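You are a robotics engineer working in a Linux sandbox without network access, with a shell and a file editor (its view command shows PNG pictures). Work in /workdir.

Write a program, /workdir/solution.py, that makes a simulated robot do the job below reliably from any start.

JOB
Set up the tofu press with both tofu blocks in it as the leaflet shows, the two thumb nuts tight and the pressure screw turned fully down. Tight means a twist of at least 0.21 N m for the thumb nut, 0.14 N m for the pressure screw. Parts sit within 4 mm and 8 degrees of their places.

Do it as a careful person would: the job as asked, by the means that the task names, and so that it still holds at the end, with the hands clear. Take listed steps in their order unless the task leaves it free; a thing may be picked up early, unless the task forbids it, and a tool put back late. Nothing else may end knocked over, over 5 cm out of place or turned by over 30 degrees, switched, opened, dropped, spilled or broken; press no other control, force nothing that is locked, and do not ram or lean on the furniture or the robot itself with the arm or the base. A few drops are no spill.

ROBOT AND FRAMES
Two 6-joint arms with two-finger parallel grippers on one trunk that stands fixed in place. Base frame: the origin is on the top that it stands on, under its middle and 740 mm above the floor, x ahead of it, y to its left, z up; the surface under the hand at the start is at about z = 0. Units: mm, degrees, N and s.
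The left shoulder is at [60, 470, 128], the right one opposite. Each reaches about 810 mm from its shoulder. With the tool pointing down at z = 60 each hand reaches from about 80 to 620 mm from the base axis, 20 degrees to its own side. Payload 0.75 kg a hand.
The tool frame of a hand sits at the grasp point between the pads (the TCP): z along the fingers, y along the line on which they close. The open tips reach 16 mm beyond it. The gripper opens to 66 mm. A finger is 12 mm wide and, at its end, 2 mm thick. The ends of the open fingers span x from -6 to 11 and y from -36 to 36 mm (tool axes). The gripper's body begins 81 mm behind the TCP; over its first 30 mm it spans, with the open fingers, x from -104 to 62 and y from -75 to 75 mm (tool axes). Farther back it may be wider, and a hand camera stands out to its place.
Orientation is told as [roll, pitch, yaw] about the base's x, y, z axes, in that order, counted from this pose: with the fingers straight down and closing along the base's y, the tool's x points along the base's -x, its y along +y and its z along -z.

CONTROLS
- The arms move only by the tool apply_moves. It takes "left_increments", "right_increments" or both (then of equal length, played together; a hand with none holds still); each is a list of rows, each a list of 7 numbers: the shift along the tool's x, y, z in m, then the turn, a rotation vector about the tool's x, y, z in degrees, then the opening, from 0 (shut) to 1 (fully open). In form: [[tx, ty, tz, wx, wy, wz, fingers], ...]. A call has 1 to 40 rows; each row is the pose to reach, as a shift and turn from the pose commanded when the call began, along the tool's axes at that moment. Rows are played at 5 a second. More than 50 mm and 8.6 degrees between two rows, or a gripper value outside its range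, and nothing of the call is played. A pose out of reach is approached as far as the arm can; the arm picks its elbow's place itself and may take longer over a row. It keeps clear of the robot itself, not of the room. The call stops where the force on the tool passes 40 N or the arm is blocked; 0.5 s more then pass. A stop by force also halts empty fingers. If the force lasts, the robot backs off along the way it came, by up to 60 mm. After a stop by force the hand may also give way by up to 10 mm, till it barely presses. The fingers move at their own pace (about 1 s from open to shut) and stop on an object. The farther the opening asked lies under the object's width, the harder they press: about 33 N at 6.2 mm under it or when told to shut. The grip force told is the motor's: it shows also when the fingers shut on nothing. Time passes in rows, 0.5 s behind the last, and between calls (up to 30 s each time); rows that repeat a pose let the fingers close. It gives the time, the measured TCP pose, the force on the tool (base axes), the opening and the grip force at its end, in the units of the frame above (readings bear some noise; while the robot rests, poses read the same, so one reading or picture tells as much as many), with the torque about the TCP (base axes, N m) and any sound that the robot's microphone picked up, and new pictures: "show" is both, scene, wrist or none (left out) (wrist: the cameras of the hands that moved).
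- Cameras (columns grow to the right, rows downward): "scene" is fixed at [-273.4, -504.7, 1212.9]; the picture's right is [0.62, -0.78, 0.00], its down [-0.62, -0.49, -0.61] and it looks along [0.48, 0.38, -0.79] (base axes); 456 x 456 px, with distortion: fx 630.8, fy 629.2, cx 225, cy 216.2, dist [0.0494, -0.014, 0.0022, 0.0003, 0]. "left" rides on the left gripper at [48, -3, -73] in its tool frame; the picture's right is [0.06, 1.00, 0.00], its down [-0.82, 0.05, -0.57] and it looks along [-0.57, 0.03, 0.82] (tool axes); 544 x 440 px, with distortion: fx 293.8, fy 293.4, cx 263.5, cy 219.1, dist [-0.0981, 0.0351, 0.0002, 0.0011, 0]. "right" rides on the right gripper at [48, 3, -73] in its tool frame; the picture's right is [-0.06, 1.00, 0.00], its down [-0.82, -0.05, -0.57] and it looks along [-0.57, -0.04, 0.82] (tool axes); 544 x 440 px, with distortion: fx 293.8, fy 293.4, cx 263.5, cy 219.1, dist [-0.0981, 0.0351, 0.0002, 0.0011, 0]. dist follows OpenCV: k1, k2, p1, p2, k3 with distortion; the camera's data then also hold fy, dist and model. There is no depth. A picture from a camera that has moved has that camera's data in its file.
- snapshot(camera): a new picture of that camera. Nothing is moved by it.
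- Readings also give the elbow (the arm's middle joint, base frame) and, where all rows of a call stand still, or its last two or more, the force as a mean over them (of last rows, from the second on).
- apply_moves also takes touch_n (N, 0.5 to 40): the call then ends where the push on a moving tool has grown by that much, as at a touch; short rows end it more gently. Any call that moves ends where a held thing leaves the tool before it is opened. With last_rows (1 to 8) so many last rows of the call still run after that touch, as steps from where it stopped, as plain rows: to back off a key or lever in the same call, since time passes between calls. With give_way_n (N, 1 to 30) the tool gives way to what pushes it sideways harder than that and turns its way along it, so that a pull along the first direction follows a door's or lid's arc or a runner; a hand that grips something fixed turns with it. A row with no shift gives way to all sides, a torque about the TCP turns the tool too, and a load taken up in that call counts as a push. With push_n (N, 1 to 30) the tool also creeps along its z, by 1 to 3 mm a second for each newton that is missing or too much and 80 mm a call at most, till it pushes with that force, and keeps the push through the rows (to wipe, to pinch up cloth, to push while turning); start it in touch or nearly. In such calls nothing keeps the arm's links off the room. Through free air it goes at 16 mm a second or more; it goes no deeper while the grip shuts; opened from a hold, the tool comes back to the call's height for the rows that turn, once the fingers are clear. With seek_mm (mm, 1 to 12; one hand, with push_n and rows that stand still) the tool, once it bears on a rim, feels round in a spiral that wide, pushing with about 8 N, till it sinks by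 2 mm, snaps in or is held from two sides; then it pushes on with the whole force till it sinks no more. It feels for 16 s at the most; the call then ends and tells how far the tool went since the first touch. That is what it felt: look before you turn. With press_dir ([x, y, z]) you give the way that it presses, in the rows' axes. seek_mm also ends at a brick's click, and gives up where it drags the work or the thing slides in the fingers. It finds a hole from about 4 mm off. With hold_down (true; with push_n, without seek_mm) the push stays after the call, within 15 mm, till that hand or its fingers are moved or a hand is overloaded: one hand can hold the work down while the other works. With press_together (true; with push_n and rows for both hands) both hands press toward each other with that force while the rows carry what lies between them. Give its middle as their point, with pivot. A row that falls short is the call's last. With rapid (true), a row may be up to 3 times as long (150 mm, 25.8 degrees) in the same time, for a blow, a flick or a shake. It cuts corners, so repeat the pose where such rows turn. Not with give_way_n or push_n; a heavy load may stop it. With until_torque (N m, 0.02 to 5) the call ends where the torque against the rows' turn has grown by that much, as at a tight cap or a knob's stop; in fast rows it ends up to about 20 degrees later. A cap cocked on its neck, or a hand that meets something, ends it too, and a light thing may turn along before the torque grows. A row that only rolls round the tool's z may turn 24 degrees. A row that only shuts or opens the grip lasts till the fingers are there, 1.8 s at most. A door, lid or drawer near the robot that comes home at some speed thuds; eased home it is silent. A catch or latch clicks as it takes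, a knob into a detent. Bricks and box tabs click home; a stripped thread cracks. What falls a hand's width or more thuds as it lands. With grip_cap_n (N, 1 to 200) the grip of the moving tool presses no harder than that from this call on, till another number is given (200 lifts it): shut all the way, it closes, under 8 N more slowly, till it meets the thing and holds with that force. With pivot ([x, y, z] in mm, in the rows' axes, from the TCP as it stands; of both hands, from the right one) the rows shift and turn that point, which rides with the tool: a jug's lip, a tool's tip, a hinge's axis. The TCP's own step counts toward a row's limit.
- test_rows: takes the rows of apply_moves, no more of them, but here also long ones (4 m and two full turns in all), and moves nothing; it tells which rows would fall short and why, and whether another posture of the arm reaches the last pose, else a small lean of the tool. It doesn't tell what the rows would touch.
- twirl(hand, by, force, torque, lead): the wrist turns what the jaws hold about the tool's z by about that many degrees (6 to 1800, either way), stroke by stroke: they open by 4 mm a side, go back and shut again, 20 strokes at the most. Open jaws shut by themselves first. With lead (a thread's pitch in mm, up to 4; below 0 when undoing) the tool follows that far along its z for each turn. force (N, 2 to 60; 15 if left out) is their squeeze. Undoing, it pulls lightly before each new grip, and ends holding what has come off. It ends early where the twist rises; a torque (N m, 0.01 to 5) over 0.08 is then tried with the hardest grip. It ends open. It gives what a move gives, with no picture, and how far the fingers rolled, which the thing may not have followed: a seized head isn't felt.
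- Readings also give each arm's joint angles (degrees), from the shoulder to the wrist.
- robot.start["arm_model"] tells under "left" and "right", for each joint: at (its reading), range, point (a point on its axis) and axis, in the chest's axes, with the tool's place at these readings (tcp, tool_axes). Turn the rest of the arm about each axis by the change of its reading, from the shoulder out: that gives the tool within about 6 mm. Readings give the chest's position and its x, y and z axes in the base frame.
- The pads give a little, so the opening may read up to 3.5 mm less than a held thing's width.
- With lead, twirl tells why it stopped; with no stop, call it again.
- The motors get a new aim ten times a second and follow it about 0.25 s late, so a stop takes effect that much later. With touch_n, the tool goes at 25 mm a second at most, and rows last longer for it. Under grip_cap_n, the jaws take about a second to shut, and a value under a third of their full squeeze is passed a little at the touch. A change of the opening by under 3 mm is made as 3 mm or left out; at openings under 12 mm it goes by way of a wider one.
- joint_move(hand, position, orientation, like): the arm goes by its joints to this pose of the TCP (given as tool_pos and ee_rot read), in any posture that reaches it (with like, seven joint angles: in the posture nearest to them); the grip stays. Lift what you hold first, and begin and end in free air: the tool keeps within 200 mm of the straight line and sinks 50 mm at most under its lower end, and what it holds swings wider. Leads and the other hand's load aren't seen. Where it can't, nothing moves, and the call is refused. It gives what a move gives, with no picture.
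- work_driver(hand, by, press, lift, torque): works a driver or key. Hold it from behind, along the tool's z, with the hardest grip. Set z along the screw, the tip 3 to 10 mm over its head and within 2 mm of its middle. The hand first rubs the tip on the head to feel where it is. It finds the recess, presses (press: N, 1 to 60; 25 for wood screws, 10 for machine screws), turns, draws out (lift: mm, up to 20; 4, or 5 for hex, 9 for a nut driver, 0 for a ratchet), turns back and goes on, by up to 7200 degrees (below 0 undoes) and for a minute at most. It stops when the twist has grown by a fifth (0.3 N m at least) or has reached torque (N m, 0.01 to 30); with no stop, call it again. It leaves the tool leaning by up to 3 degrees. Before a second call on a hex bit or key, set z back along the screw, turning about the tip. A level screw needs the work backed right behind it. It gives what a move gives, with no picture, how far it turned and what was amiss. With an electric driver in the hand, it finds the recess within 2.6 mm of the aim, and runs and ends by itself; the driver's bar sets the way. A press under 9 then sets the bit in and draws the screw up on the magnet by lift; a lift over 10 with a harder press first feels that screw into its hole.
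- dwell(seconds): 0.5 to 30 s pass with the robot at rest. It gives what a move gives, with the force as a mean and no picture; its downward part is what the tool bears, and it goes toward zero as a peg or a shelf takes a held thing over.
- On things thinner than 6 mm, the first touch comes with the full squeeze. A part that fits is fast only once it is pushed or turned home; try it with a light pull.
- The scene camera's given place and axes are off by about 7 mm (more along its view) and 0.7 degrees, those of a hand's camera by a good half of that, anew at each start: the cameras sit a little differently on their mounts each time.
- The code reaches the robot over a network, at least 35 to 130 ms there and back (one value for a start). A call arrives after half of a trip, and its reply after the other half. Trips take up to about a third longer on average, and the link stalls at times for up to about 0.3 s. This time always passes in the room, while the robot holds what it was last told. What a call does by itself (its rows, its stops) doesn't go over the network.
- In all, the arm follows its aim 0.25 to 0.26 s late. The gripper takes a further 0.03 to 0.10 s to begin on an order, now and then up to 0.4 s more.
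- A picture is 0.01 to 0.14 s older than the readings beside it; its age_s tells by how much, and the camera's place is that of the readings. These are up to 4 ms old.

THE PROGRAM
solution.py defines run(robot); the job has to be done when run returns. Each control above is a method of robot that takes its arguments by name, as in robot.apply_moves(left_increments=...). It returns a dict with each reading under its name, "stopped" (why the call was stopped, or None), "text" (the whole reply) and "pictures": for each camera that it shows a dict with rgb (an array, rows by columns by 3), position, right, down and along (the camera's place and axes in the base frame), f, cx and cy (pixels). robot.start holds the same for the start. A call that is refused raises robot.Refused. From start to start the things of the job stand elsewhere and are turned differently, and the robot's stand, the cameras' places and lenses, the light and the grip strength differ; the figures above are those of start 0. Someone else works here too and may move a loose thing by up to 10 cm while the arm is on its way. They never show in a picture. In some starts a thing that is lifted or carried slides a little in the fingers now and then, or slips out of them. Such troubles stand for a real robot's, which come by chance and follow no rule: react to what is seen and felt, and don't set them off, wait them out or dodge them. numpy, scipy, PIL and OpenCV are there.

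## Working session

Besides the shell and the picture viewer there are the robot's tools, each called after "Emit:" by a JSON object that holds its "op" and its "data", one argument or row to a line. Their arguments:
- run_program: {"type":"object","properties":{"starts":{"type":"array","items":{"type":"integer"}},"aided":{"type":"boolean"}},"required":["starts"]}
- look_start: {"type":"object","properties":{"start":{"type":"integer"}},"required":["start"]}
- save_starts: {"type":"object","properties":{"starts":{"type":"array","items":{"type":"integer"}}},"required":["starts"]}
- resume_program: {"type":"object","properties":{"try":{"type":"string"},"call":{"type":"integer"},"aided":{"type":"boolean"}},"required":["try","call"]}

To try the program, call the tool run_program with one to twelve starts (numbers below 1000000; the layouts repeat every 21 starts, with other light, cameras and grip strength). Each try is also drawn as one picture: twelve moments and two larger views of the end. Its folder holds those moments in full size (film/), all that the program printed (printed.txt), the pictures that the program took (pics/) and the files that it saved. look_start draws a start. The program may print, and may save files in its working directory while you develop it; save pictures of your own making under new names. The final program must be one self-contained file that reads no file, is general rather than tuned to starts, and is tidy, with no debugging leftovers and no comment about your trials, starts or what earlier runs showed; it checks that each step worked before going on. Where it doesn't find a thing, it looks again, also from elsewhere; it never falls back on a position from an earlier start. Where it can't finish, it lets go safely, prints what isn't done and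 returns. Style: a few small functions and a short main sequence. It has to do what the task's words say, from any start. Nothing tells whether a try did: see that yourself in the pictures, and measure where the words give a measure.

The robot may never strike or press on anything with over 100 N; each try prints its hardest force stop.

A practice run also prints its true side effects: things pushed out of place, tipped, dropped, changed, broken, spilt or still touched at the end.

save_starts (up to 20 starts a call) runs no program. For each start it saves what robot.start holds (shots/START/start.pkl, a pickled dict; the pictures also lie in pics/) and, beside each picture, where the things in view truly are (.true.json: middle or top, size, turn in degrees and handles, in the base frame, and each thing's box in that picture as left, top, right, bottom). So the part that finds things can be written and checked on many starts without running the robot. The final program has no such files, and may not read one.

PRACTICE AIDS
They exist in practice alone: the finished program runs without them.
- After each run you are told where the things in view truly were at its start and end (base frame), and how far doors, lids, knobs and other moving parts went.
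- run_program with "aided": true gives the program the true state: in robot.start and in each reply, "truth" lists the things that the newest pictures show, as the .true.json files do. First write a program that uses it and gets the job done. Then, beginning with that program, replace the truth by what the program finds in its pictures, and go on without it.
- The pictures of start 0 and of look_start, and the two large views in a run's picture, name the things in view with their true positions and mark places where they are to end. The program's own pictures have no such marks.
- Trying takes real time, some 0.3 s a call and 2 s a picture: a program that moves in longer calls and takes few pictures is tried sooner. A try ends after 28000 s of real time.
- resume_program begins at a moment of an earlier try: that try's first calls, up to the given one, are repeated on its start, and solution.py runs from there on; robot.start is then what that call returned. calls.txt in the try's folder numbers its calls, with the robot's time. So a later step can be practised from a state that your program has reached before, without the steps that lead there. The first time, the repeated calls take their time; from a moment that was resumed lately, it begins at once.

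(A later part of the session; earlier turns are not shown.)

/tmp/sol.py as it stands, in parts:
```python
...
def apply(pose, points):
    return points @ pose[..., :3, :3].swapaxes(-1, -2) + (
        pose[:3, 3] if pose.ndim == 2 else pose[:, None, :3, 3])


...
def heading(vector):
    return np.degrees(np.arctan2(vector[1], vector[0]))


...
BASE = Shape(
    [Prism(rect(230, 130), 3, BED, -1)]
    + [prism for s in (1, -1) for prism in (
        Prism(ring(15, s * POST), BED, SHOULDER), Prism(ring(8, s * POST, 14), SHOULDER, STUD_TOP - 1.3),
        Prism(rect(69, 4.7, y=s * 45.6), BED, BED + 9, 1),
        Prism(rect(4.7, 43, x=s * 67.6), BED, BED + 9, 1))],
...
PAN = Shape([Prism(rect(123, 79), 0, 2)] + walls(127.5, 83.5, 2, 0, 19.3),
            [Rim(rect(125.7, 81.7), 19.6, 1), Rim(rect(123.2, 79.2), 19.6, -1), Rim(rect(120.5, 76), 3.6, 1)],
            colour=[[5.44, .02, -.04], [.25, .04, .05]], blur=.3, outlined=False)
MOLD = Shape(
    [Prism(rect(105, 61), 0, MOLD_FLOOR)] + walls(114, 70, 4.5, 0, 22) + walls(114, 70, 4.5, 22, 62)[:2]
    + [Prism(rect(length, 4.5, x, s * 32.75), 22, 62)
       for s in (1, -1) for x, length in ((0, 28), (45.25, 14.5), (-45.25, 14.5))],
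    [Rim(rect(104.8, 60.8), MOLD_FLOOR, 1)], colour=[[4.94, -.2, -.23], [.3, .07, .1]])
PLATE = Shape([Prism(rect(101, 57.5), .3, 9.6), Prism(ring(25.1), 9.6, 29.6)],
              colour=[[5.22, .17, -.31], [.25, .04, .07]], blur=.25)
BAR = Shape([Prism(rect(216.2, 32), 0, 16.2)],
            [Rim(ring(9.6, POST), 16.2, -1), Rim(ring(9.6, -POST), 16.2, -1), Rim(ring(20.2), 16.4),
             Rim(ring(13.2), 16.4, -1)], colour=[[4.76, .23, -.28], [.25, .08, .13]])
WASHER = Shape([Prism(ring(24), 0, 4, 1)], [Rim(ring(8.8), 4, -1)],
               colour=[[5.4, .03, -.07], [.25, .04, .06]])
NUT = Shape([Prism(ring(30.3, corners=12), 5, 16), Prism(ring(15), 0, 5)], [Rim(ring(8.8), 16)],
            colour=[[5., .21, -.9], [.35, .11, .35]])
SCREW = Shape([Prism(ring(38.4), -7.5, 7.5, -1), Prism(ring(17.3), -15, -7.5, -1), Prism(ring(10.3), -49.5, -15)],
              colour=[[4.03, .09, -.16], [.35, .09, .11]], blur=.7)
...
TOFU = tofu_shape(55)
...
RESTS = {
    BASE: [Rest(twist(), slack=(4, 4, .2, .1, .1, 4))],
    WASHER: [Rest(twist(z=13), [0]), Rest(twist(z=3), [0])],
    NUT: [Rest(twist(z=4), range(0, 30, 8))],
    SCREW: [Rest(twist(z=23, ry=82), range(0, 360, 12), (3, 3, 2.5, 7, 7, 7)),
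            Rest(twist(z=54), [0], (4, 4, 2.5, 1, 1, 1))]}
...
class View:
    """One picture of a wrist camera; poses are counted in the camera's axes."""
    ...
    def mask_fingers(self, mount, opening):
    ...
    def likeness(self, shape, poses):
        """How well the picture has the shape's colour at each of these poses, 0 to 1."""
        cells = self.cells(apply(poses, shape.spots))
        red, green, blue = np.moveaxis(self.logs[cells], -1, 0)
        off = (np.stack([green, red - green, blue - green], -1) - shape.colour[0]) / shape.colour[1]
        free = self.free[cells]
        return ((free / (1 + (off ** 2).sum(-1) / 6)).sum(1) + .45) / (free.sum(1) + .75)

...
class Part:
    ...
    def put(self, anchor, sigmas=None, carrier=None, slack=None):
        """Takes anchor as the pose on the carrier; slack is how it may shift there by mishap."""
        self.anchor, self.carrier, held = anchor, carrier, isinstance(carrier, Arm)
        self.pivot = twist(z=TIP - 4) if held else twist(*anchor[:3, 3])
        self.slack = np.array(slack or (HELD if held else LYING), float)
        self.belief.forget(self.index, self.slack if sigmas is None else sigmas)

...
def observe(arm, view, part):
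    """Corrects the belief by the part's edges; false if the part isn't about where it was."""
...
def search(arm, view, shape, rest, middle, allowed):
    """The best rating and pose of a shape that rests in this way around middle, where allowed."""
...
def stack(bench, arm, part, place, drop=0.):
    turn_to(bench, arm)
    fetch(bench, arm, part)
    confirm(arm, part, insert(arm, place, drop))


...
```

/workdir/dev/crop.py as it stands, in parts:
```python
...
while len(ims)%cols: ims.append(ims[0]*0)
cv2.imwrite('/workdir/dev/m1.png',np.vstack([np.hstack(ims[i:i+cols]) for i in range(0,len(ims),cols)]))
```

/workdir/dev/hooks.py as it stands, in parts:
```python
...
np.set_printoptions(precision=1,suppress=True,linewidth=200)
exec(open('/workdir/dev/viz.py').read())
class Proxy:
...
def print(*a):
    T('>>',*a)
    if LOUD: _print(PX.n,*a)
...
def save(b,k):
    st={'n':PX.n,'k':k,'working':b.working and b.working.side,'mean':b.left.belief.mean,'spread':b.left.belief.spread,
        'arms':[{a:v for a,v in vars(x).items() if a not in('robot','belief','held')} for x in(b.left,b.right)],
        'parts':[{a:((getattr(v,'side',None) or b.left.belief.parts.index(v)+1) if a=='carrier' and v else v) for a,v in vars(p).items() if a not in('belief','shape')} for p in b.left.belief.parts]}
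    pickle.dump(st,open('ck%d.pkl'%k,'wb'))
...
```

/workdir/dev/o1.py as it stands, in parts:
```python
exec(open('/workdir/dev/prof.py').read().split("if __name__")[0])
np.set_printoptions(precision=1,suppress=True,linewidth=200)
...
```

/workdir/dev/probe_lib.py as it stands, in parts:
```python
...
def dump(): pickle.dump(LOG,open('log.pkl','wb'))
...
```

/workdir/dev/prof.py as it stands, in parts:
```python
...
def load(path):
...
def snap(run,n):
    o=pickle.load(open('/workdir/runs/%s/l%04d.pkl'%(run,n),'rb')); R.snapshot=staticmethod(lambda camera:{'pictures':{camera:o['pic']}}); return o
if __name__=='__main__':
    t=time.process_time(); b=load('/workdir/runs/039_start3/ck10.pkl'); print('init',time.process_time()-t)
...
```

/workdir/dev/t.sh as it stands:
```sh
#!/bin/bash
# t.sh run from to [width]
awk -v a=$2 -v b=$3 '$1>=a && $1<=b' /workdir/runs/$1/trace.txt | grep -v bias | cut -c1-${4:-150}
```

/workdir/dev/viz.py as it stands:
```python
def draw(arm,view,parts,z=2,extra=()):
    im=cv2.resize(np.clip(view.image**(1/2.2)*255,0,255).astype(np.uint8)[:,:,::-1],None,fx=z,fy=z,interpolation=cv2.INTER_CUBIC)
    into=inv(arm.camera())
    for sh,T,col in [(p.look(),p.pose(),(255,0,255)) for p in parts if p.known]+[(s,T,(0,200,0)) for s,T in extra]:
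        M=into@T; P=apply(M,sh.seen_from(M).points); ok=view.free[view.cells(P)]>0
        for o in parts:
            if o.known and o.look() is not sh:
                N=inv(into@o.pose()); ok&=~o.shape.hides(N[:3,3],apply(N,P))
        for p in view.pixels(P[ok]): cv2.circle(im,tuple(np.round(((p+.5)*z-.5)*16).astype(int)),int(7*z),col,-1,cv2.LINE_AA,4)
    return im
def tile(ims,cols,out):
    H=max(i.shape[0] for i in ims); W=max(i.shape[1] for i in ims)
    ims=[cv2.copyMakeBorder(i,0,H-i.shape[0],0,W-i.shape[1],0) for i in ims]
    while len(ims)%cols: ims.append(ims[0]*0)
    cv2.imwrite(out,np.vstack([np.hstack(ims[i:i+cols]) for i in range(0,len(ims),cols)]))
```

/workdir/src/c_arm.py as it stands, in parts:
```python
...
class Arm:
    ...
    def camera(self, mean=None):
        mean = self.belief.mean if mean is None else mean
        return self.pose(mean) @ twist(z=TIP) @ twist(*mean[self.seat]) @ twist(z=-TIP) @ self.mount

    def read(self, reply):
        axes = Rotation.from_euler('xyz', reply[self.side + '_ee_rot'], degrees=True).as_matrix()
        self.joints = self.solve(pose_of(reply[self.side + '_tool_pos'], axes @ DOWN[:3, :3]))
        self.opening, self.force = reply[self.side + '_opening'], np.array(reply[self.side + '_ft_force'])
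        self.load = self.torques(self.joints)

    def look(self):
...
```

Emit:
{"op": "run_program", "data": {
  "starts": [42,46,26,90,70,30,94,74,34,14],
  "aided": true
}}

```text
start 42: the program ran to its end; ended at 158 s after 88 calls; force stops 0; side effects: none; picture: runs/044_start42/film.png
truly, at the start (base frame, mm): tofu press base middle [290.0, 47.0, 71.0], turned -14.0 degrees; drip pan middle [257.0, 359.0, 14.0], turned 81.0 degrees; tofu mold middle [366.0, 327.0, 35.0], turned -90.0 degrees; tofu block middle [461.0, 372.0, 24.0], turned -90.0 degrees; tofu block middle [471.0, 295.0, 24.0], turned -139.0 degrees; pressing plate middle [263.0, -250.0, 19.0], turned -90.0 degrees; cross bar middle [333.0, -250.0, 12.0], turned -90.0 degrees; nylon washer middle [431.0, -180.0, 15.0], turned -90.0 degrees; nylon washer middle [431.0, -240.0, 15.0], turned -90.0 degrees; thumb nut middle [497.0, -170.0, 12.0], turned 57.0 degrees; thumb nut middle [385.0, -218.0, 12.0], turned 11.0 degrees; pressure screw middle [513.0, -337.0, 24.0], turned 29.0 degrees; blue prep tray middle [358.0, 317.0, 6.0], turned -90.0 degrees; beige prep tray middle [366.0, -250.0, 15.0], turned -90.0 degrees; tofu press leaflet middle [641.0, -15.0, 133.0], turned -91.0 degrees
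truly, at the end (base frame, mm): tofu press base middle [243.0, -10.0, 71.0], turned -3.0 degrees; drip pan middle [242.0, -9.0, 32.0], turned -2.0 degrees; tofu mold middle [366.0, 327.0, 35.0], turned -90.0 degrees; tofu block middle [461.0, 372.0, 24.0], turned -90.0 degrees; tofu block middle [471.0, 295.0, 24.0], turned -139.0 degrees; pressing plate middle [263.0, -250.0, 19.0], turned -90.0 degrees; cross bar middle [333.0, -250.0, 12.0], turned -90.0 degrees; nylon washer middle [431.0, -180.0, 15.0], turned -90.0 degrees; nylon washer middle [431.0, -240.0, 15.0], turned -90.0 degrees; thumb nut middle [497.0, -170.0, 12.0], turned 57.0 degrees; thumb nut middle [385.0, -218.0, 12.0], turned 11.0 degrees; pressure screw middle [513.0, -337.0, 24.0], turned 29.0 degrees; beige prep tray middle [366.0, -250.0, 15.0], turned -90.0 degrees; blue prep tray middle [358.0, 317.0, 6.0], turned -90.0 degrees; tofu press leaflet middle [641.0, -15.0, 133.0], turned -91.0 degrees
88 Traceback (most recent call last):
  File "solution.py", line 1422, in run
    save(b,k); print('== step',k,name)
    ~~~~^^^^^
  File "solution.py", line 1402, in save
    pickle.dump(st,open('ck%d.pkl'%k,'wb'))
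    ~~~~~~~~~~~^^^^^^^^^^^^^^^^^^^^^^^^^^^^
_pickle.PicklingError: Can't pickle <class '<run_path>.Grip'>: import of module '<run_path>' failed

last step 2 mold calls 88

start 46: the program ran to its end; ended at 328 s after 183 calls; force stops 0; side effects: none; picture: runs/044_start46/film.png
truly, at the start (base frame, mm): tofu press base middle [324.0, 9.0, 71.0], turned -61.0 degrees; drip pan middle [221.0, 310.0, 14.0], turned -90.0 degrees; tofu mold middle [324.0, 310.0, 35.0], turned -90.0 degrees; tofu block middle [419.0, 355.0, 24.0], turned -90.0 degrees; tofu block middle [418.0, 226.0, 24.0], turned -29.0 degrees; pressing plate middle [213.0, -300.0, 19.0], turned -90.0 degrees; cross bar middle [283.0, -300.0, 12.0], turned -90.0 degrees; nylon washer middle [381.0, -230.0, 15.0], turned -90.0 degrees; nylon washer middle [381.0, -290.0, 15.0], turned -90.0 degrees; thumb nut middle [341.0, -397.0, 12.0], turned 34.0 degrees; thumb nut middle [433.0, -253.0, 12.0], turned -44.0 degrees; pressure screw middle [437.0, -358.0, 24.0], turned 73.0 degrees; beige prep tray middle [316.0, -300.0, 15.0], turned -90.0 degrees; tofu press leaflet middle [587.0, 45.0, 133.0], turned -90.0 degrees; blue prep tray middle [316.0, 300.0, 6.0], turned -90.0 degrees
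truly, at the end (base frame, mm): tofu press base middle [324.0, 9.0, 71.0], turned -61.0 degrees; drip pan middle [221.0, 310.0, 14.0], turned -90.0 degrees; tofu mold middle [324.0, 310.0, 35.0], turned -90.0 degrees; tofu block middle [419.0, 355.0, 24.0], turned -90.0 degrees; tofu block middle [418.0, 226.0, 24.0], turned -29.0 degrees; pressing plate middle [213.0, -300.0, 19.0], turned -90.0 degrees; cross bar middle [283.0, -300.0, 12.0], turned -90.0 degrees; nylon washer middle [381.0, -230.0, 15.0], turned -90.0 degrees; nylon washer middle [381.0, -290.0, 15.0], turned -90.0 degrees; thumb nut middle [341.0, -397.0, 12.0], turned 34.0 degrees; pressure screw middle [437.0, -358.0, 24.0], turned 73.0 degrees; napkin middle [272.0, 514.0, 17.0], its own corners [[213.0, 577.0, 1.0], [194.0, 437.0, 1.0], [351.0, 448.0, 1.0], [334.0, 594.0, 1.0]], 25% lying open; beige prep tray middle [316.0, -300.0, 15.0], turned -90.0 degrees; blue prep tray middle [316.0, 300.0, 6.0], turned -90.0 degrees; chopstick cup middle [286.0, 798.0, 50.0], turned -90.0 degrees
last step 0 base calls 183

start 26: the program ran to its end; ended at 151 s after 86 calls; force stops 0; side effects: none; picture: runs/044_start26/film.png
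truly, at the start (base frame, mm): tofu press base middle [340.0, 13.0, 71.0], turned 3.0 degrees; drip pan middle [271.0, 360.0, 14.0], turned -90.0 degrees; tofu mold middle [374.0, 360.0, 35.0], turned -90.0 degrees; tofu block middle [476.0, 360.0, 24.0], turned 60.0 degrees; tofu block middle [478.0, 277.0, 24.0], turned -178.0 degrees; pressing plate middle [257.0, -237.0, 19.0], turned -94.0 degrees; cross bar middle [326.0, -242.0, 12.0], turned -94.0 degrees; nylon washer middle [429.0, -180.0, 15.0], turned -94.0 degrees; nylon washer middle [425.0, -240.0, 15.0], turned -94.0 degrees; thumb nut middle [485.0, -326.0, 12.0], turned 56.0 degrees; thumb nut middle [478.0, -244.0, 12.0], turned -94.0 degrees; pressure screw middle [264.0, -133.0, 24.0], turned 29.0 degrees; beige prep tray middle [359.0, -245.0, 15.0], turned -94.0 degrees; tofu press leaflet middle [649.0, 54.0, 133.0], turned -89.0 degrees; blue prep tray middle [366.0, 350.0, 6.0], turned -90.0 degrees
truly, at the end (base frame, mm): tofu press base middle [235.0, -17.0, 71.0], turned -1.0 degrees; drip pan middle [234.0, -18.0, 32.0], turned -1.0 degrees; tofu mold middle [374.0, 360.0, 35.0], turned -90.0 degrees; tofu block middle [476.0, 360.0, 24.0], turned 60.0 degrees; tofu block middle [478.0, 277.0, 24.0], turned -178.0 degrees; pressing plate middle [257.0, -237.0, 19.0], turned -94.0 degrees; cross bar middle [326.0, -242.0, 12.0], turned -94.0 degrees; nylon washer middle [429.0, -180.0, 15.0], turned -94.0 degrees; nylon washer middle [425.0, -240.0, 15.0], turned -94.0 degrees; thumb nut middle [485.0, -326.0, 12.0], turned 56.0 degrees; thumb nut middle [478.0, -244.0, 12.0], turned -94.0 degrees; pressure screw middle [264.0, -133.0, 24.0], turned 29.0 degrees; beige prep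 tray middle [359.0, -245.0, 15.0], turned -94.0 degrees; blue prep tray middle [366.0, 350.0, 6.0], turned -90.0 degrees
86 Traceback (most recent call last):
  File "solution.py", line 1422, in run
    save(b,k); print('== step',k,name)
    ~~~~^^^^^
  File "solution.py", line 1402, in save
    pickle.dump(st,open('ck%d.pkl'%k,'wb'))
    ~~~~~~~~~~~^^^^^^^^^^^^^^^^^^^^^^^^^^^^
_pickle.PicklingError: Can't pickle <class '<run_path>.Grip'>: import of module '<run_path>' failed

last step 2 mold calls 86

start 90: the program ran to its end; ended at 128 s after 65 calls; force stops 0; side effects: none; picture: runs/044_start90/film.png
truly, at the start (base frame, mm): tofu press base middle [330.0, -4.0, 71.0], turned -20.0 degrees; drip pan middle [271.0, 360.0, 14.0], turned -90.0 degrees; tofu mold middle [374.0, 360.0, 35.0], turned -90.0 degrees; tofu block middle [455.0, 370.0, 24.0], turned 9.0 degrees; tofu block middle [476.0, 277.0, 24.0], turned -105.0 degrees; pressing plate middle [258.0, -254.0, 19.0], turned -87.0 degrees; cross bar middle [328.0, -251.0, 12.0], turned -87.0 degrees; nylon washer middle [423.0, -177.0, 15.0], turned -87.0 degrees; nylon washer middle [425.0, -237.0, 15.0], turned -87.0 degrees; thumb nut middle [475.0, -175.0, 12.0], turned -87.0 degrees; thumb nut middle [469.0, -254.0, 12.0], turned 92.0 degrees; pressure screw middle [563.0, -227.0, 14.0], turned 137.0 degrees; beige prep tray middle [361.0, -250.0, 15.0], turned -87.0 degrees; tofu press leaflet middle [636.0, 63.0, 133.0], turned -90.0 degrees; blue prep tray middle [366.0, 350.0, 6.0], turned -90.0 degrees
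truly, at the end (base frame, mm): tofu press base middle [243.0, -10.0, 71.0], turned -4.0 degrees; drip pan middle [242.0, -11.0, 32.0], turned -3.0 degrees; tofu mold middle [374.0, 360.0, 35.0], turned -90.0 degrees; tofu block middle [455.0, 370.0, 24.0], turned 9.0 degrees; tofu block middle [476.0, 277.0, 24.0], turned -105.0 degrees; pressing plate middle [258.0, -254.0, 19.0], turned -87.0 degrees; cross bar middle [328.0, -251.0, 12.0], turned -87.0 degrees; nylon washer middle [423.0, -177.0, 15.0], turned -87.0 degrees; thumb nut middle [475.0, -175.0, 12.0], turned -87.0 degrees; thumb nut middle [469.0, -254.0, 12.0], turned 92.0 degrees; pressure screw middle [563.0, -227.0, 14.0], turned 137.0 degrees; beige prep tray middle [361.0, -250.0, 15.0], turned -87.0 degrees; tofu press leaflet middle [636.0, 63.0, 133.0], turned -90.0 degrees; blue prep tray middle [366.0, 350.0, 6.0], turned -90.0 degrees
65 Traceback (most recent call last):
  File "solution.py", line 1422, in run
    save(b,k); print('== step',k,name)
    ~~~~^^^^^
  File "solution.py", line 1402, in save
    pickle.dump(st,open('ck%d.pkl'%k,'wb'))
    ~~~~~~~~~~~^^^^^^^^^^^^^^^^^^^^^^^^^^^^
_pickle.PicklingError: Can't pickle <class '<run_path>.Grip'>: import of module '<run_path>' failed

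last step 2 mold calls 65

start 70: the program ran to its end; ended at 157 s after 88 calls; force stops 0; side effects: none; picture: runs/044_start70/film.png
truly, at the start (base frame, mm): tofu press base middle [382.0, 43.0, 71.0], turned -174.0 degrees; drip pan middle [247.0, 294.0, 14.0], turned -94.0 degrees; tofu mold middle [349.0, 287.0, 35.0], turned -94.0 degrees; tofu block middle [432.0, 325.0, 24.0], turned -103.0 degrees; tofu block middle [441.0, 237.0, 24.0], turned -94.0 degrees; pressing plate middle [256.0, -310.0, 19.0], turned -91.0 degrees; cross bar middle [326.0, -311.0, 12.0], turned -91.0 degrees; nylon washer middle [425.0, -243.0, 15.0], turned -91.0 degrees; nylon washer middle [424.0, -303.0, 15.0], turned -91.0 degrees; thumb nut middle [494.0, -380.0, 12.0], turned 142.0 degrees; thumb nut middle [280.0, -209.0, 12.0], turned -1.0 degrees; pressure screw middle [379.0, -248.0, 24.0], turned -3.0 degrees; blue prep tray middle [341.0, 278.0, 6.0], turned -94.0 degrees; beige prep tray middle [359.0, -312.0, 15.0], turned -91.0 degrees; tofu press leaflet middle [633.0, 134.0, 133.0], turned -93.0 degrees; napkin middle [322.0, 514.0, 17.0], its own corners [[263.0, 577.0, 1.0], [244.0, 437.0, 1.0], [401.0, 448.0, 1.0], [384.0, 594.0, 1.0]], 25% lying open
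truly, at the end (base frame, mm): tofu press base middle [242.0, -13.0, 71.0], turned 178.0 degrees; drip pan middle [242.0, -14.0, 32.0], turned -2.0 degrees; tofu mold middle [349.0, 287.0, 35.0], turned -94.0 degrees; tofu block middle [432.0, 325.0, 24.0], turned -103.0 degrees; tofu block middle [441.0, 237.0, 24.0], turned -94.0 degrees; pressing plate middle [256.0, -310.0, 19.0], turned -91.0 degrees; cross bar middle [326.0, -311.0, 12.0], turned -91.0 degrees; nylon washer middle [425.0, -243.0, 15.0], turned -91.0 degrees; nylon washer middle [424.0, -303.0, 15.0], turned -91.0 degrees; thumb nut middle [494.0, -380.0, 12.0], turned 142.0 degrees; thumb nut middle [280.0, -209.0, 12.0], turned -1.0 degrees; pressure screw middle [379.0, -248.0, 24.0], turned -3.0 degrees; beige prep tray middle [359.0, -312.0, 15.0], turned -91.0 degrees; blue prep tray middle [341.0, 278.0, 6.0], turned -94.0 degrees; tofu press leaflet middle [633.0, 134.0, 133.0], turned -93.0 degrees
88 Traceback (most recent call last):
  File "solution.py", line 1422, in run
    save(b,k); print('== step',k,name)
    ~~~~^^^^^
  File "solution.py", line 1402, in save
    pickle.dump(st,open('ck%d.pkl'%k,'wb'))
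    ~~~~~~~~~~~^^^^^^^^^^^^^^^^^^^^^^^^^^^^
_pickle.PicklingError: Can't pickle <class '<run_path>.Grip'>: import of module '<run_path>' failed

last step 2 mold calls 88

start 30: the program ran to its end; ended at 151 s after 85 calls; force stops 0; side effects: none; picture: runs/044_start30/film.png
truly, at the start (base frame, mm): tofu press base middle [309.0, -8.0, 71.0], turned -119.0 degrees; drip pan middle [245.0, 270.0, 14.0], turned -89.0 degrees; tofu mold middle [348.0, 271.0, 35.0], turned -89.0 degrees; tofu block middle [442.0, 335.0, 24.0], turned 55.0 degrees; tofu block middle [401.0, 173.0, 24.0], turned -88.0 degrees; pressing plate middle [261.0, -335.0, 19.0], turned -88.0 degrees; cross bar middle [331.0, -332.0, 12.0], turned -88.0 degrees; nylon washer middle [426.0, -259.0, 15.0], turned -88.0 degrees; nylon washer middle [428.0, -319.0, 15.0], turned -88.0 degrees; thumb nut middle [479.0, -257.0, 12.0], turned -88.0 degrees; thumb nut middle [488.0, -367.0, 12.0], turned 164.0 degrees; pressure screw middle [268.0, -249.0, 18.0], turned -70.0 degrees; beige prep tray middle [364.0, -331.0, 15.0], turned -88.0 degrees; blue prep tray middle [340.0, 261.0, 6.0], turned -89.0 degrees; tofu press leaflet middle [642.0, -2.0, 133.0], turned -91.0 degrees
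truly, at the end (base frame, mm): tofu press base middle [237.0, -13.0, 71.0], turned -179.0 degrees; drip pan middle [238.0, -12.0, 32.0], turned 1.0 degrees; tofu mold middle [348.0, 271.0, 35.0], turned -89.0 degrees; tofu block middle [442.0, 335.0, 24.0], turned 55.0 degrees; tofu block middle [401.0, 173.0, 24.0], turned -88.0 degrees; pressing plate middle [261.0, -335.0, 19.0], turned -88.0 degrees; cross bar middle [331.0, -332.0, 12.0], turned -88.0 degrees; nylon washer middle [426.0, -259.0, 15.0], turned -88.0 degrees; nylon washer middle [428.0, -319.0, 15.0], turned -88.0 degrees; thumb nut middle [479.0, -257.0, 12.0], turned -88.0 degrees; thumb nut middle [488.0, -367.0, 12.0], turned 164.0 degrees; pressure screw middle [268.0, -249.0, 18.0], turned -70.0 degrees; beige prep tray middle [364.0, -331.0, 15.0], turned -88.0 degrees; blue prep tray middle [340.0, 261.0, 6.0], turned -89.0 degrees; tofu press leaflet middle [642.0, -2.0, 133.0], turned -91.0 degrees
85 Traceback (most recent call last):
  File "solution.py", line 1422, in run
    save(b,k); print('== step',k,name)
    ~~~~^^^^^
  File "solution.py", line 1402, in save
    pickle.dump(st,open('ck%d.pkl'%k,'wb'))
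    ~~~~~~~~~~~^^^^^^^^^^^^^^^^^^^^^^^^^^^^
_pickle.PicklingError: Can't pickle <class '<run_path>.Grip'>: import of module '<run_path>' failed

last step 2 mold calls 85

start 94: the program ran to its end; ended at 154 s after 86 calls; force stops 0; side effects: none; picture: runs/044_start94/film.png
truly, at the start (base frame, mm): tofu press base middle [323.0, 48.0, 71.0], turned 174.0 degrees; drip pan middle [253.0, 296.0, 14.0], turned -91.0 degrees; tofu mold middle [356.0, 295.0, 35.0], turned -91.0 degrees; tofu block middle [451.0, 339.0, 24.0], turned -91.0 degrees; tofu block middle [437.0, 259.0, 24.0], turned -6.0 degrees; pressing plate middle [256.0, -295.0, 19.0], turned -93.0 degrees; cross bar middle [326.0, -298.0, 12.0], turned -93.0 degrees; nylon washer middle [427.0, -233.0, 15.0], turned -93.0 degrees; nylon washer middle [424.0, -293.0, 15.0], turned -93.0 degrees; thumb nut middle [475.0, -289.0, 12.0], turned -9.0 degrees; thumb nut middle [378.0, -309.0, 12.0], turned 117.0 degrees; pressure screw middle [424.0, -422.0, 30.0], turned 109.0 degrees; beige prep tray middle [359.0, -300.0, 15.0], turned -93.0 degrees; blue prep tray middle [348.0, 285.0, 6.0], turned -91.0 degrees; tofu press leaflet middle [640.0, 23.0, 133.0], turned -88.0 degrees; napkin middle [322.0, 514.0, 17.0], its own corners [[263.0, 577.0, 1.0], [244.0, 437.0, 1.0], [401.0, 448.0, 1.0], [384.0, 594.0, 1.0]], 25% lying open
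truly, at the end (base frame, mm): tofu press base middle [246.0, -16.0, 71.0], turned 178.0 degrees; drip pan middle [245.0, -16.0, 32.0], turned -2.0 degrees; tofu mold middle [356.0, 295.0, 35.0], turned -91.0 degrees; tofu block middle [451.0, 339.0, 24.0], turned -91.0 degrees; tofu block middle [437.0, 259.0, 24.0], turned -6.0 degrees; pressing plate middle [256.0, -295.0, 19.0], turned -93.0 degrees; cross bar middle [326.0, -298.0, 12.0], turned -93.0 degrees; nylon washer middle [424.0, -293.0, 15.0], turned -93.0 degrees; thumb nut middle [475.0, -289.0, 12.0], turned -9.0 degrees; thumb nut middle [378.0, -309.0, 12.0], turned 117.0 degrees; pressure screw middle [424.0, -422.0, 30.0], turned 109.0 degrees; beige prep tray middle [359.0, -300.0, 15.0], turned -93.0 degrees; blue prep tray middle [348.0, 285.0, 6.0], turned -91.0 degrees; tofu press leaflet middle [640.0, 23.0, 133.0], turned -88.0 degrees
86 Traceback (most recent call last):
  File "solution.py", line 1422, in run
    save(b,k); print('== step',k,name)
    ~~~~^^^^^
  File "solution.py", line 1402, in save
    pickle.dump(st,open('ck%d.pkl'%k,'wb'))
    ~~~~~~~~~~~^^^^^^^^^^^^^^^^^^^^^^^^^^^^
_pickle.PicklingError: Can't pickle <class '<run_path>.Grip'>: import of module '<run_path>' failed

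last step 2 mold calls 86

start 74: the program ran to its end; ended at 170 s after 94 calls; force stops 0; side effects: none; picture: runs/044_start74/film.png
truly, at the start (base frame, mm): tofu press base middle [341.0, -15.0, 71.0], turned -40.0 degrees; drip pan middle [261.0, 309.0, 14.0], turned -94.0 degrees; tofu mold middle [364.0, 302.0, 35.0], turned -94.0 degrees; tofu block middle [481.0, 349.0, 24.0], turned 179.0 degrees; tofu block middle [455.0, 250.0, 24.0], turned -94.0 degrees; pressing plate middle [263.0, -300.0, 19.0], turned -90.0 degrees; cross bar middle [343.0, -293.0, 12.0], turned -88.0 degrees; nylon washer middle [431.0, -230.0, 15.0], turned -90.0 degrees; nylon washer middle [431.0, -290.0, 15.0], turned -90.0 degrees; thumb nut middle [230.0, -392.0, 12.0], turned -138.0 degrees; thumb nut middle [494.0, -400.0, 12.0], turned -51.0 degrees; pressure screw middle [404.0, -358.0, 33.0], turned -124.0 degrees; beige prep tray middle [366.0, -300.0, 15.0], turned -90.0 degrees; blue prep tray middle [355.0, 292.0, 6.0], turned -94.0 degrees; tofu press leaflet middle [643.0, -32.0, 133.0], turned -89.0 degrees
truly, at the end (base frame, mm): tofu press base middle [233.0, -18.0, 71.0], turned -2.0 degrees; drip pan middle [233.0, -17.0, 32.0], turned -3.0 degrees; tofu mold middle [364.0, 302.0, 35.0], turned -94.0 degrees; tofu block middle [481.0, 349.0, 24.0], turned 179.0 degrees; tofu block middle [455.0, 250.0, 24.0], turned -94.0 degrees; pressing plate middle [263.0, -300.0, 19.0], turned -90.0 degrees; cross bar middle [343.0, -293.0, 12.0], turned -88.0 degrees; nylon washer middle [431.0, -290.0, 15.0], turned -90.0 degrees; thumb nut middle [230.0, -392.0, 12.0], turned -138.0 degrees; thumb nut middle [494.0, -400.0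, 12.0], turned -51.0 degrees; pressure screw middle [404.0, -358.0, 33.0], turned -124.0 degrees; beige prep tray middle [366.0, -300.0, 15.0], turned -90.0 degrees; blue prep tray middle [355.0, 292.0, 6.0], turned -94.0 degrees; tofu press leaflet middle [643.0, -32.0, 133.0], turned -89.0 degrees
94 Traceback (most recent call last):
  File "solution.py", line 1422, in run
    save(b,k); print('== step',k,name)
    ~~~~^^^^^
  File "solution.py", line 1402, in save
    pickle.dump(st,open('ck%d.pkl'%k,'wb'))
    ~~~~~~~~~~~^^^^^^^^^^^^^^^^^^^^^^^^^^^^
_pickle.PicklingError: Can't pickle <class '<run_path>.Grip'>: import of module '<run_path>' failed

last step 2 mold calls 94

start 34: the program ran to its end; ended at 179 s after 100 calls; force stops 0; side effects: none; picture: runs/044_start34/film.png
truly, at the start (base frame, mm): tofu press base middle [251.0, -7.0, 71.0], turned 46.0 degrees; drip pan middle [200.0, 284.0, 14.0], turned -91.0 degrees; tofu mold middle [303.0, 283.0, 35.0], turned -91.0 degrees; tofu block middle [398.0, 326.0, 24.0], turned -91.0 degrees; tofu block middle [408.0, 247.0, 24.0], turned 50.0 degrees; pressing plate middle [213.0, -300.0, 19.0], turned -90.0 degrees; cross bar middle [283.0, -300.0, 12.0], turned -90.0 degrees; nylon washer middle [381.0, -230.0, 15.0], turned -90.0 degrees; nylon washer middle [381.0, -290.0, 15.0], turned -90.0 degrees; thumb nut middle [430.0, -211.0, 12.0], turned 94.0 degrees; thumb nut middle [433.0, -383.0, 12.0], turned 66.0 degrees; beige prep tray middle [316.0, -300.0, 15.0], turned -90.0 degrees; blue prep tray middle [295.0, 273.0, 6.0], turned -91.0 degrees; tofu press leaflet middle [586.0, 0.0, 133.0], turned -90.0 degrees
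truly, at the end (base frame, mm): tofu press base middle [224.0, -17.0, 71.0], turned -1.0 degrees; drip pan middle [224.0, -18.0, 32.0], turned -1.0 degrees; tofu mold middle [303.0, 283.0, 35.0], turned -91.0 degrees; tofu block middle [398.0, 326.0, 24.0], turned -91.0 degrees; tofu block middle [408.0, 247.0, 24.0], turned 50.0 degrees; pressing plate middle [213.0, -300.0, 19.0], turned -90.0 degrees; cross bar middle [283.0, -300.0, 12.0], turned -90.0 degrees; nylon washer middle [381.0, -230.0, 15.0], turned -90.0 degrees; nylon washer middle [381.0, -290.0, 15.0], turned -90.0 degrees; thumb nut middle [430.0, -211.0, 12.0], turned 94.0 degrees; thumb nut middle [433.0, -383.0, 12.0], turned 66.0 degrees; pressure screw middle [113.0, -168.0, 20.0], turned 159.0 degrees; beige prep tray middle [316.0, -300.0, 15.0], turned -90.0 degrees; blue prep tray middle [295.0, 273.0, 6.0], turned -91.0 degrees; tofu press leaflet middle [586.0, 0.0, 133.0], turned -90.0 degrees
100 Traceback (most recent call last):
  File "solution.py", line 1422, in run
    save(b,k); print('== step',k,name)
    ~~~~^^^^^
  File "solution.py", line 1402, in save
    pickle.dump(st,open('ck%d.pkl'%k,'wb'))
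    ~~~~~~~~~~~^^^^^^^^^^^^^^^^^^^^^^^^^^^^
_pickle.PicklingError: Can't pickle <class '<run_path>.Grip'>: import of module '<run_path>' failed

last step 2 mold calls 100

start 14: the program ran to its end; ended at 157 s after 86 calls; force stops 0; side effects: none; picture: runs/044_start14/film.png
truly, at the start (base frame, mm): tofu press base middle [311.0, 70.0, 71.0], turned 7.0 degrees; drip pan middle [263.0, 312.0, 14.0], turned -92.0 degrees; tofu mold middle [366.0, 309.0, 35.0], turned -92.0 degrees; tofu block middle [462.0, 350.0, 24.0], turned -92.0 degrees; tofu block middle [466.0, 226.0, 24.0], turned 82.0 degrees; pressing plate middle [255.0, -335.0, 19.0], turned -104.0 degrees; cross bar middle [325.0, -300.0, 12.0], turned -87.0 degrees; nylon washer middle [419.0, -225.0, 15.0], turned -87.0 degrees; nylon washer middle [422.0, -284.0, 15.0], turned -87.0 degrees; thumb nut middle [375.0, -302.0, 12.0], turned 105.0 degrees; thumb nut middle [475.0, -282.0, 12.0], turned -87.0 degrees; pressure screw middle [271.0, -232.0, 18.0], turned -49.0 degrees; beige prep tray middle [358.0, -298.0, 15.0], turned -87.0 degrees; blue prep tray middle [357.0, 299.0, 6.0], turned -92.0 degrees; tofu press leaflet middle [640.0, -7.0, 133.0], turned -91.0 degrees
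truly, at the end (base frame, mm): tofu press base middle [235.0, -19.0, 71.0], turned -1.0 degrees; drip pan middle [235.0, -20.0, 32.0], turned -1.0 degrees; tofu mold middle [366.0, 309.0, 35.0], turned -92.0 degrees; tofu block middle [462.0, 350.0, 24.0], turned -92.0 degrees; tofu block middle [466.0, 226.0, 24.0], turned 82.0 degrees; pressing plate middle [255.0, -335.0, 19.0], turned -104.0 degrees; cross bar middle [325.0, -300.0, 12.0], turned -87.0 degrees; nylon washer middle [419.0, -225.0, 15.0], turned -87.0 degrees; nylon washer middle [422.0, -284.0, 15.0], turned -87.0 degrees; thumb nut middle [375.0, -302.0, 12.0], turned 105.0 degrees; thumb nut middle [475.0, -282.0, 12.0], turned -87.0 degrees; pressure screw middle [271.0, -232.0, 18.0], turned -49.0 degrees; beige prep tray middle [358.0, -298.0, 15.0], turned -87.0 degrees; blue prep tray middle [357.0, 299.0, 6.0], turned -92.0 degrees; tofu press leaflet middle [640.0, -7.0, 133.0], turned -91.0 degrees
86 Traceback (most recent call last):
  File "solution.py", line 1422, in run
    save(b,k); print('== step',k,name)
    ~~~~^^^^^
  File "solution.py", line 1402, in save
    pickle.dump(st,open('ck%d.pkl'%k,'wb'))
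    ~~~~~~~~~~~^^^^^^^^^^^^^^^^^^^^^^^^^^^^
_pickle.PicklingError: Can't pickle <class '<run_path>.Grip'>: import of module '<run_path>' failed

last step 2 mold calls 86
```

```bash
cd /workdir && sed -i "s/if a not in('robot','belief','held')} for x/if a not in('robot','belief','held','hold')} for x/" dev/hooks.py && dev/t.sh 044_start46 0 40 150 | grep -v apply; grep -h "search BASE" runs/044*/trace.txt runs/043*/trace.txt | awk '{print $4}' | sort | uniq -c | tr '\n' ' '
```

```text
0 >> == step 0 base
3    search BASE 0.63 [325.7  21.5   0.1]
5    search BASE 0.6 [324.5  22.9  -0.9]
7    search BASE 0.62 [329.8  19.5   0.4]
9    search BASE 0.63 [322.   28.8  -0. ]
11    search BASE 0.6 [319.8  29.8   0.2]
13    search BASE 0.6 [323.2  24.3  -0.6]
15    search BASE 0.65 [328.3  19.9  -0.1]
17    search BASE 0.64 [328.2  21.7  -0.5]
19    search BASE 0.69 [329.9  19.2   0.4]
21    search BASE 0.64 [327.3  22.6   0.2]
23    search BASE 0.52 [323.6  22.3   0.9]
25    search BASE 0.62 [324.7  22.7  -1.2]
27    search BASE 0.57 [324.1  24.4  -0. ]
29    search BASE 0.6 [326.5  25.5   0.5]
31    search BASE 0.54 [325.1  23.5  -0.1]
33    search BASE 0.63 [321.2  24.8  -0.7]
35    search BASE 0.6 [324.7  24.4  -0.1]
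35 >> base: the base is nowhere to be seen
40    search BASE 0.64 [324.5  21.8  -0.1]
      3 0.52       2 0.53       1 0.54       1 0.55       2 0.56       6 0.57       1 0.58       7 0.59      13 0.6      11 0.61      12 0.62       9 0.63       9 0.64       5 0.65       9 0.66       6 0.67       1 0.68       3 0.69       2 0.7       3 0.71       5 0.72       2 0.73       6 0.74       4 0.75       4 0.76       3 0.77       1 0.78       4 0.79       2 0.8       4 0.81       6 0.82      14 0.83       6 0.84       4 0.85       3 0.86 
```

```bash
cd /workdir && cat > dev/o2.py <<'E'
exec(open('/workdir/dev/prof.py').read().split("if __name__")[0])
exec(open('/workdir/dev/viz.py').read())
np.set_printoptions(precision=1,suppress=True,linewidth=200)
b=load('/workdir/runs/044_start46/ck0.pkl'); arm=b.left; ims=[]
for n in (3,19):
    o=snap('044_start46',n); v=arm.look()
    r,pose,sl=search(arm,v,BASE,RESTS[BASE][0],(320,20),lambda g:np.ones(len(g),bool)); print(r,pose[:3,3],heading(pose[:,0]),v.likeness(BASE,(inv(arm.camera())@pose)[None]))
    b.base.put(pose,slack=sl); ims.append(draw(arm,v,[b.base],1.3)); print(observe(arm,v,b.base),b.base.pose()[:3,3]); b.base.anchor=None
cv2.imwrite('/workdir/dev/m1.png',np.hstack(ims))
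E
python3 dev/o2.py
```

```text
0.6447892635202073 [325.1  21.6   1.3] 117.00039944441376 [0.6]
True [328.6  14.5   1.3]
0.7549090766025625 [335.   14.1   0.4] 117.87617313564715 [0.6]
True [333.   13.4   0.4]
```

View /workdir/dev/m1.png

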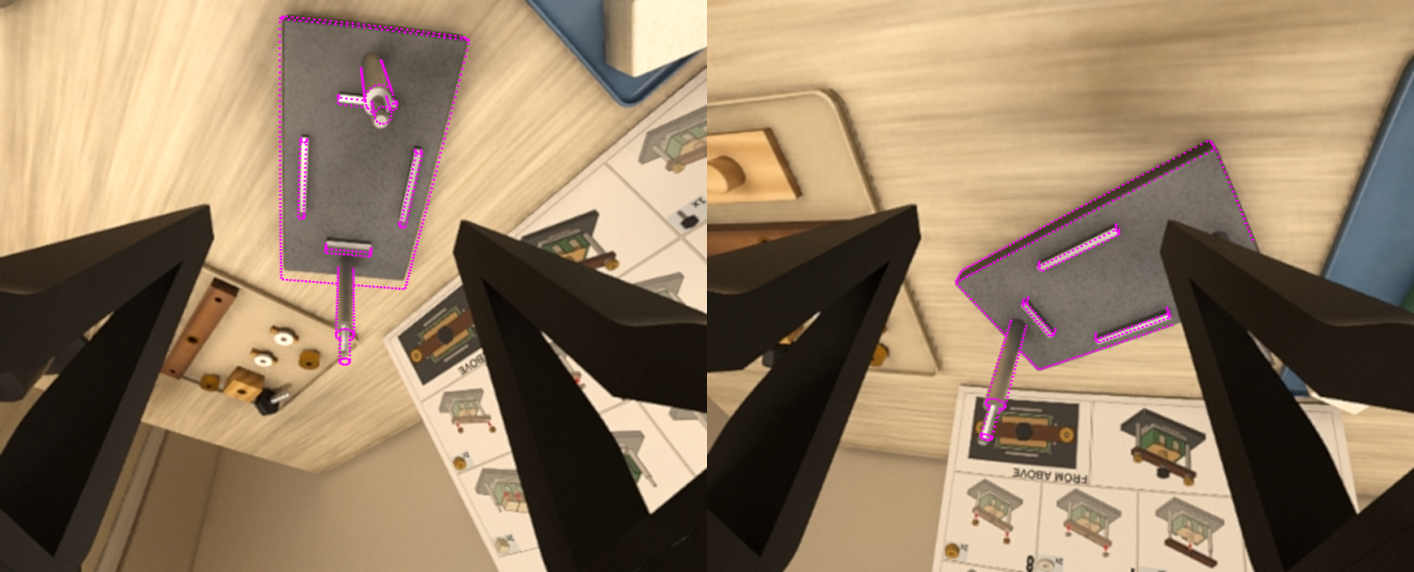

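```bash
cd /workdir && cat > dev/o3.py <<'E'
exec(open('/workdir/dev/prof.py').read().split("if __name__")[0])
import glob,collections
np.set_printoptions(precision=2,suppress=True,linewidth=200)
SH={'base':BASE,'drip pan':PAN,'mold':MOLD,'tofu block':TOFU,'pressing plate':PLATE,'cross bar':BAR,'washer':WASHER,'thumb nut':NUT,'pressure screw':SCREW}
col=lambda l:np.stack([l[...,1],l[...,0]-l[...,1],l[...,2]-l[...,1]],-1)
out={}
for d in sorted(glob.glob('/workdir/runs/04[34]_start*')):
    D=collections.defaultdict(list)
    for f in sorted(glob.glob(d+'/l0*.pkl'))[:90]:
        o=pickle.load(open(f,'rb')); v=View(o['pic']); s=o['side'][0]; free0=v.free.copy(); v.mask_fingers(o['mount'],o['opening'])
        c=col(v.logs)
        if not D[s,'first']: D[s,'first'].append(np.median(c[v.free>0],0))
        if o['tcp'][2,3]>190: D[s,'all'].append(np.median(c[v.free>0],0))
        D[s,'fing'].append(np.median(c[(v.free==0)&(free0>0)],0))
        for name,pose,held in o['parts']:
            if name in SH and not held and o['tcp'][2,3]>150 and (name=='base' or np.hypot(pose[0,3]-240,pose[1,3])>120):
                cells=v.cells(apply(inv(o['cam'])@pose,SH[name].spots)); fr=v.free[cells]>0
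                if fr.mean()>.7 and (name!='base' or len(D[s,name])<4): D[s,name].append(np.median(c[cells][fr],0))
    out[d[14:]]={k:np.median(x,0) for k,x in D.items() if x}
pickle.dump(out,open('/workdir/dev/col.pkl','wb'))
for r,D in out.items(): print(r.ljust(12),*[D.get(('l',k),'-') for k in ('all','fing','base','drip pan','tofu block','mold')])
for r,D in out.items():
    if ('r','all') in D: print(r.ljust(12),*[D.get(('r',k),'-') for k in ('all','fing','washer','thumb nut','cross bar','pressure screw')])
E
python3 dev/o3.py
```

```text
043_start0   [ 5.23  0.06 -0.15] [ 3.75  0.06 -0.14] [ 4.8  -0.02  0.01] - [ 5.57  0.01 -0.08] [ 4.86 -0.26 -0.2 ]
043_start1   [ 5.26  0.12 -0.24] [ 4.07  0.16 -0.28] [ 4.86  0.05 -0.11] - [ 5.51  0.06 -0.12] [ 4.84 -0.19 -0.32]
043_start10  [ 5.08  0.11 -0.26] [ 3.68  0.13 -0.25] [ 4.77  0.05 -0.11] [ 5.51  0.03 -0.06] [ 5.42  0.08 -0.18] [ 4.9  -0.15 -0.3 ]
043_start11  [ 5.17  0.08 -0.21] [ 3.72  0.09 -0.19] [ 4.82  0.01 -0.06] [ 5.49 -0.01  0.  ] [ 5.46  0.02 -0.1 ] [ 4.95 -0.21 -0.25]
043_start13  [ 5.04  0.06 -0.16] [ 3.75  0.07 -0.14] [ 4.76 -0.01 -0.  ] [ 5.57 -0.01  0.01] [ 5.41  0.02 -0.08] [ 4.92 -0.22 -0.18]
043_start2   [ 5.15  0.07 -0.2 ] [ 3.69  0.08 -0.18] [ 4.79  0.   -0.05] [ 5.58 -0.   -0.  ] [ 5.49  0.02 -0.11] [ 5.07 -0.22 -0.24]
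043_start4   [ 5.2   0.07 -0.16] [ 3.75  0.07 -0.15] [ 4.78 -0.   -0.  ] - [ 5.56  0.02 -0.07] [ 4.97 -0.22 -0.2 ]
043_start5   [ 5.21  0.1  -0.19] [ 3.8   0.13 -0.19] [ 4.81  0.05 -0.05] - [ 5.58 -0.   -0.01] [ 4.99 -0.22 -0.29]
043_start6   [ 5.23  0.11 -0.22] [ 3.78  0.14 -0.22] [ 4.91  0.05 -0.07] - [ 5.56  0.02 -0.13] [ 4.83 -0.22 -0.32]
043_start7   [ 5.2   0.08 -0.21] [ 3.72  0.1  -0.22] [ 4.88  0.02 -0.07] [ 5.51 -0.   -0.01] [ 5.52  0.04 -0.13] [ 5.06 -0.15 -0.23]
043_start8   [ 5.3   0.06 -0.14] [ 3.81  0.08 -0.14] [ 4.92 -0.    0.01] [5.59 0.   0.  ] [ 5.53  0.   -0.04] [ 5.02 -0.23 -0.17]
043_start9   [ 5.19  0.07 -0.17] [ 3.71  0.07 -0.15] [ 4.86  0.   -0.02] [ 5.59  0.   -0.  ] [ 5.59  0.   -0.06] [ 5.21 -0.22 -0.19]
044_start14  [ 5.16  0.08 -0.18] [ 3.72  0.09 -0.17] [ 4.78  0.02 -0.04] - [ 5.55  0.03 -0.09] [ 4.97 -0.2  -0.21]
044_start26  [ 5.14  0.08 -0.18] [ 3.61  0.08 -0.16] [ 4.73  0.01 -0.03] - [ 5.46  0.02 -0.08] [ 4.77 -0.22 -0.23]
044_start30  [ 5.37  0.02 -0.15] [ 3.86  0.08 -0.17] [ 5.05 -0.01 -0.02] - [ 5.59  0.   -0.  ] [ 5.33 -0.21 -0.19]
044_start34  [ 5.12  0.06 -0.17] [ 3.71  0.07 -0.15] [ 4.83 -0.   -0.02] - [ 5.39  0.01 -0.07] [ 4.87 -0.19 -0.17]
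044_start42  [ 5.03  0.05 -0.18] [ 3.7   0.06 -0.18] [ 4.61 -0.03 -0.02] - [ 5.4  0.  -0.1] [ 4.67 -0.27 -0.25]
044_start46  [ 5.15  0.14 -0.24] [ 3.7   0.16 -0.22] - - - -
044_start70  [ 5.26  0.06 -0.16] [ 3.85  0.1  -0.17] [ 4.98  0.01 -0.03] - [ 5.59  0.   -0.  ] [ 5.11 -0.21 -0.22]
044_start74  [ 5.17  0.06 -0.15] [ 3.62  0.07 -0.15] [ 4.77 -0.01  0.01] - [ 5.45  0.01 -0.07] [ 4.84 -0.23 -0.19]
044_start90  [ 5.36  0.05 -0.17] [ 3.82  0.1  -0.2 ] [ 5.    0.01 -0.05] - [ 5.57 -0.02 -0.05] [ 4.88 -0.25 -0.27]
044_start94  [ 5.21  0.09 -0.2 ] [ 3.8   0.12 -0.22] [ 4.86  0.03 -0.06] - [ 5.51  0.05 -0.13] [ 4.97 -0.18 -0.24]
043_start1   [ 5.17  0.13 -0.24] [ 3.94  0.18 -0.3 ] [ 5.54  0.03 -0.1 ] [ 5.31  0.23 -1.05] [ 4.9   0.26 -0.27] [ 4.4   0.12 -0.21]
043_start10  [ 5.16  0.09 -0.22] [ 3.69  0.11 -0.23] [ 5.42  0.04 -0.1 ] [ 4.84  0.28 -1.17] [ 4.65  0.22 -0.26] [ 4.24  0.04 -0.13]
043_start11  [ 5.2   0.09 -0.23] [ 3.71  0.12 -0.23] - - - -
043_start13  [ 5.02  0.13 -0.19] [ 3.69  0.15 -0.19] [ 5.3   0.08 -0.08] [ 4.63  0.35 -1.14] [ 4.62  0.28 -0.23] -
043_start2   [ 5.18  0.08 -0.18] [ 3.74  0.1  -0.18] [ 5.57  0.01 -0.04] [ 4.99  0.26 -1.08] [ 4.88  0.21 -0.21] -
043_start4   [ 4.94  0.03 -0.14] [ 3.64  0.04 -0.15] [ 5.39 -0.01 -0.03] [ 4.85  0.22 -1.04] [ 4.72  0.15 -0.17] [ 4.15  0.   -0.07]
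043_start7   [ 4.95  0.06 -0.21] [ 3.48  0.09 -0.22] [ 5.26  0.01 -0.09] [ 4.55  0.28 -1.19] [ 4.54  0.19 -0.24] [ 3.65  0.1  -0.21]
043_start8   [ 5.23  0.08 -0.13] [ 3.83  0.11 -0.15] [ 5.58  0.   -0.03] [ 5.01  0.27 -1.08] [ 4.82  0.24 -0.2 ] -
```

```bash
cd /workdir && cat > dev/o4.py <<'E'
exec(open('/workdir/dev/prof.py').read().split("if __name__")[0])
import glob,collections
np.set_printoptions(precision=2,suppress=True,linewidth=200)
for d in ['043_start1','043_start4','044_start46','043_start10']:
    D=collections.defaultdict(list)
    for f in sorted(glob.glob('/workdir/runs/'+d+'/l0*.pkl'))[::2]:
        o=pickle.load(open(f,'rb')); v=View(o['pic']); v.mask_fingers(o['mount'],o['opening'])
        r,g,b=np.median(v.logs[v.free==0],0); D[o['side']].append([g,r-g,b-g])
    for k,x in D.items(): print(d,k,np.array(x[0]),np.median(x,0),np.std(x,0),np.min(x,0),np.max(x,0))
E
python3 dev/o4.py
```

```text
043_start1 left [ 4.36  0.17 -0.28] [ 4.21  0.14 -0.29] [0.22 0.03 0.04] [ 3.81  0.11 -0.39] [ 4.6   0.19 -0.22]
043_start1 right [ 3.92  0.19 -0.32] [ 4.    0.19 -0.3 ] [0.19 0.02 0.03] [ 3.71  0.16 -0.36] [ 4.63  0.22 -0.26]
043_start4 left [ 3.82  0.06 -0.12] [ 3.79  0.06 -0.12] [0.06 0.01 0.03] [ 3.67  0.04 -0.17] [ 3.87  0.08 -0.09]
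043_start4 right [ 3.73  0.03 -0.13] [ 3.69  0.04 -0.13] [0.11 0.01 0.02] [ 3.49  0.01 -0.19] [ 3.99  0.07 -0.09]
044_start46 left [ 3.79  0.15 -0.18] [ 3.73  0.15 -0.19] [0.06 0.01 0.02] [ 3.57  0.13 -0.23] [ 3.86  0.17 -0.16]
043_start10 left [ 3.84  0.14 -0.27] [ 3.69  0.13 -0.23] [0.11 0.02 0.03] [ 3.59  0.09 -0.3 ] [ 4.01  0.16 -0.2 ]
043_start10 right [ 3.79  0.12 -0.24] [ 3.72  0.11 -0.21] [0.09 0.01 0.03] [ 3.64  0.09 -0.27] [ 3.98  0.12 -0.17]
```

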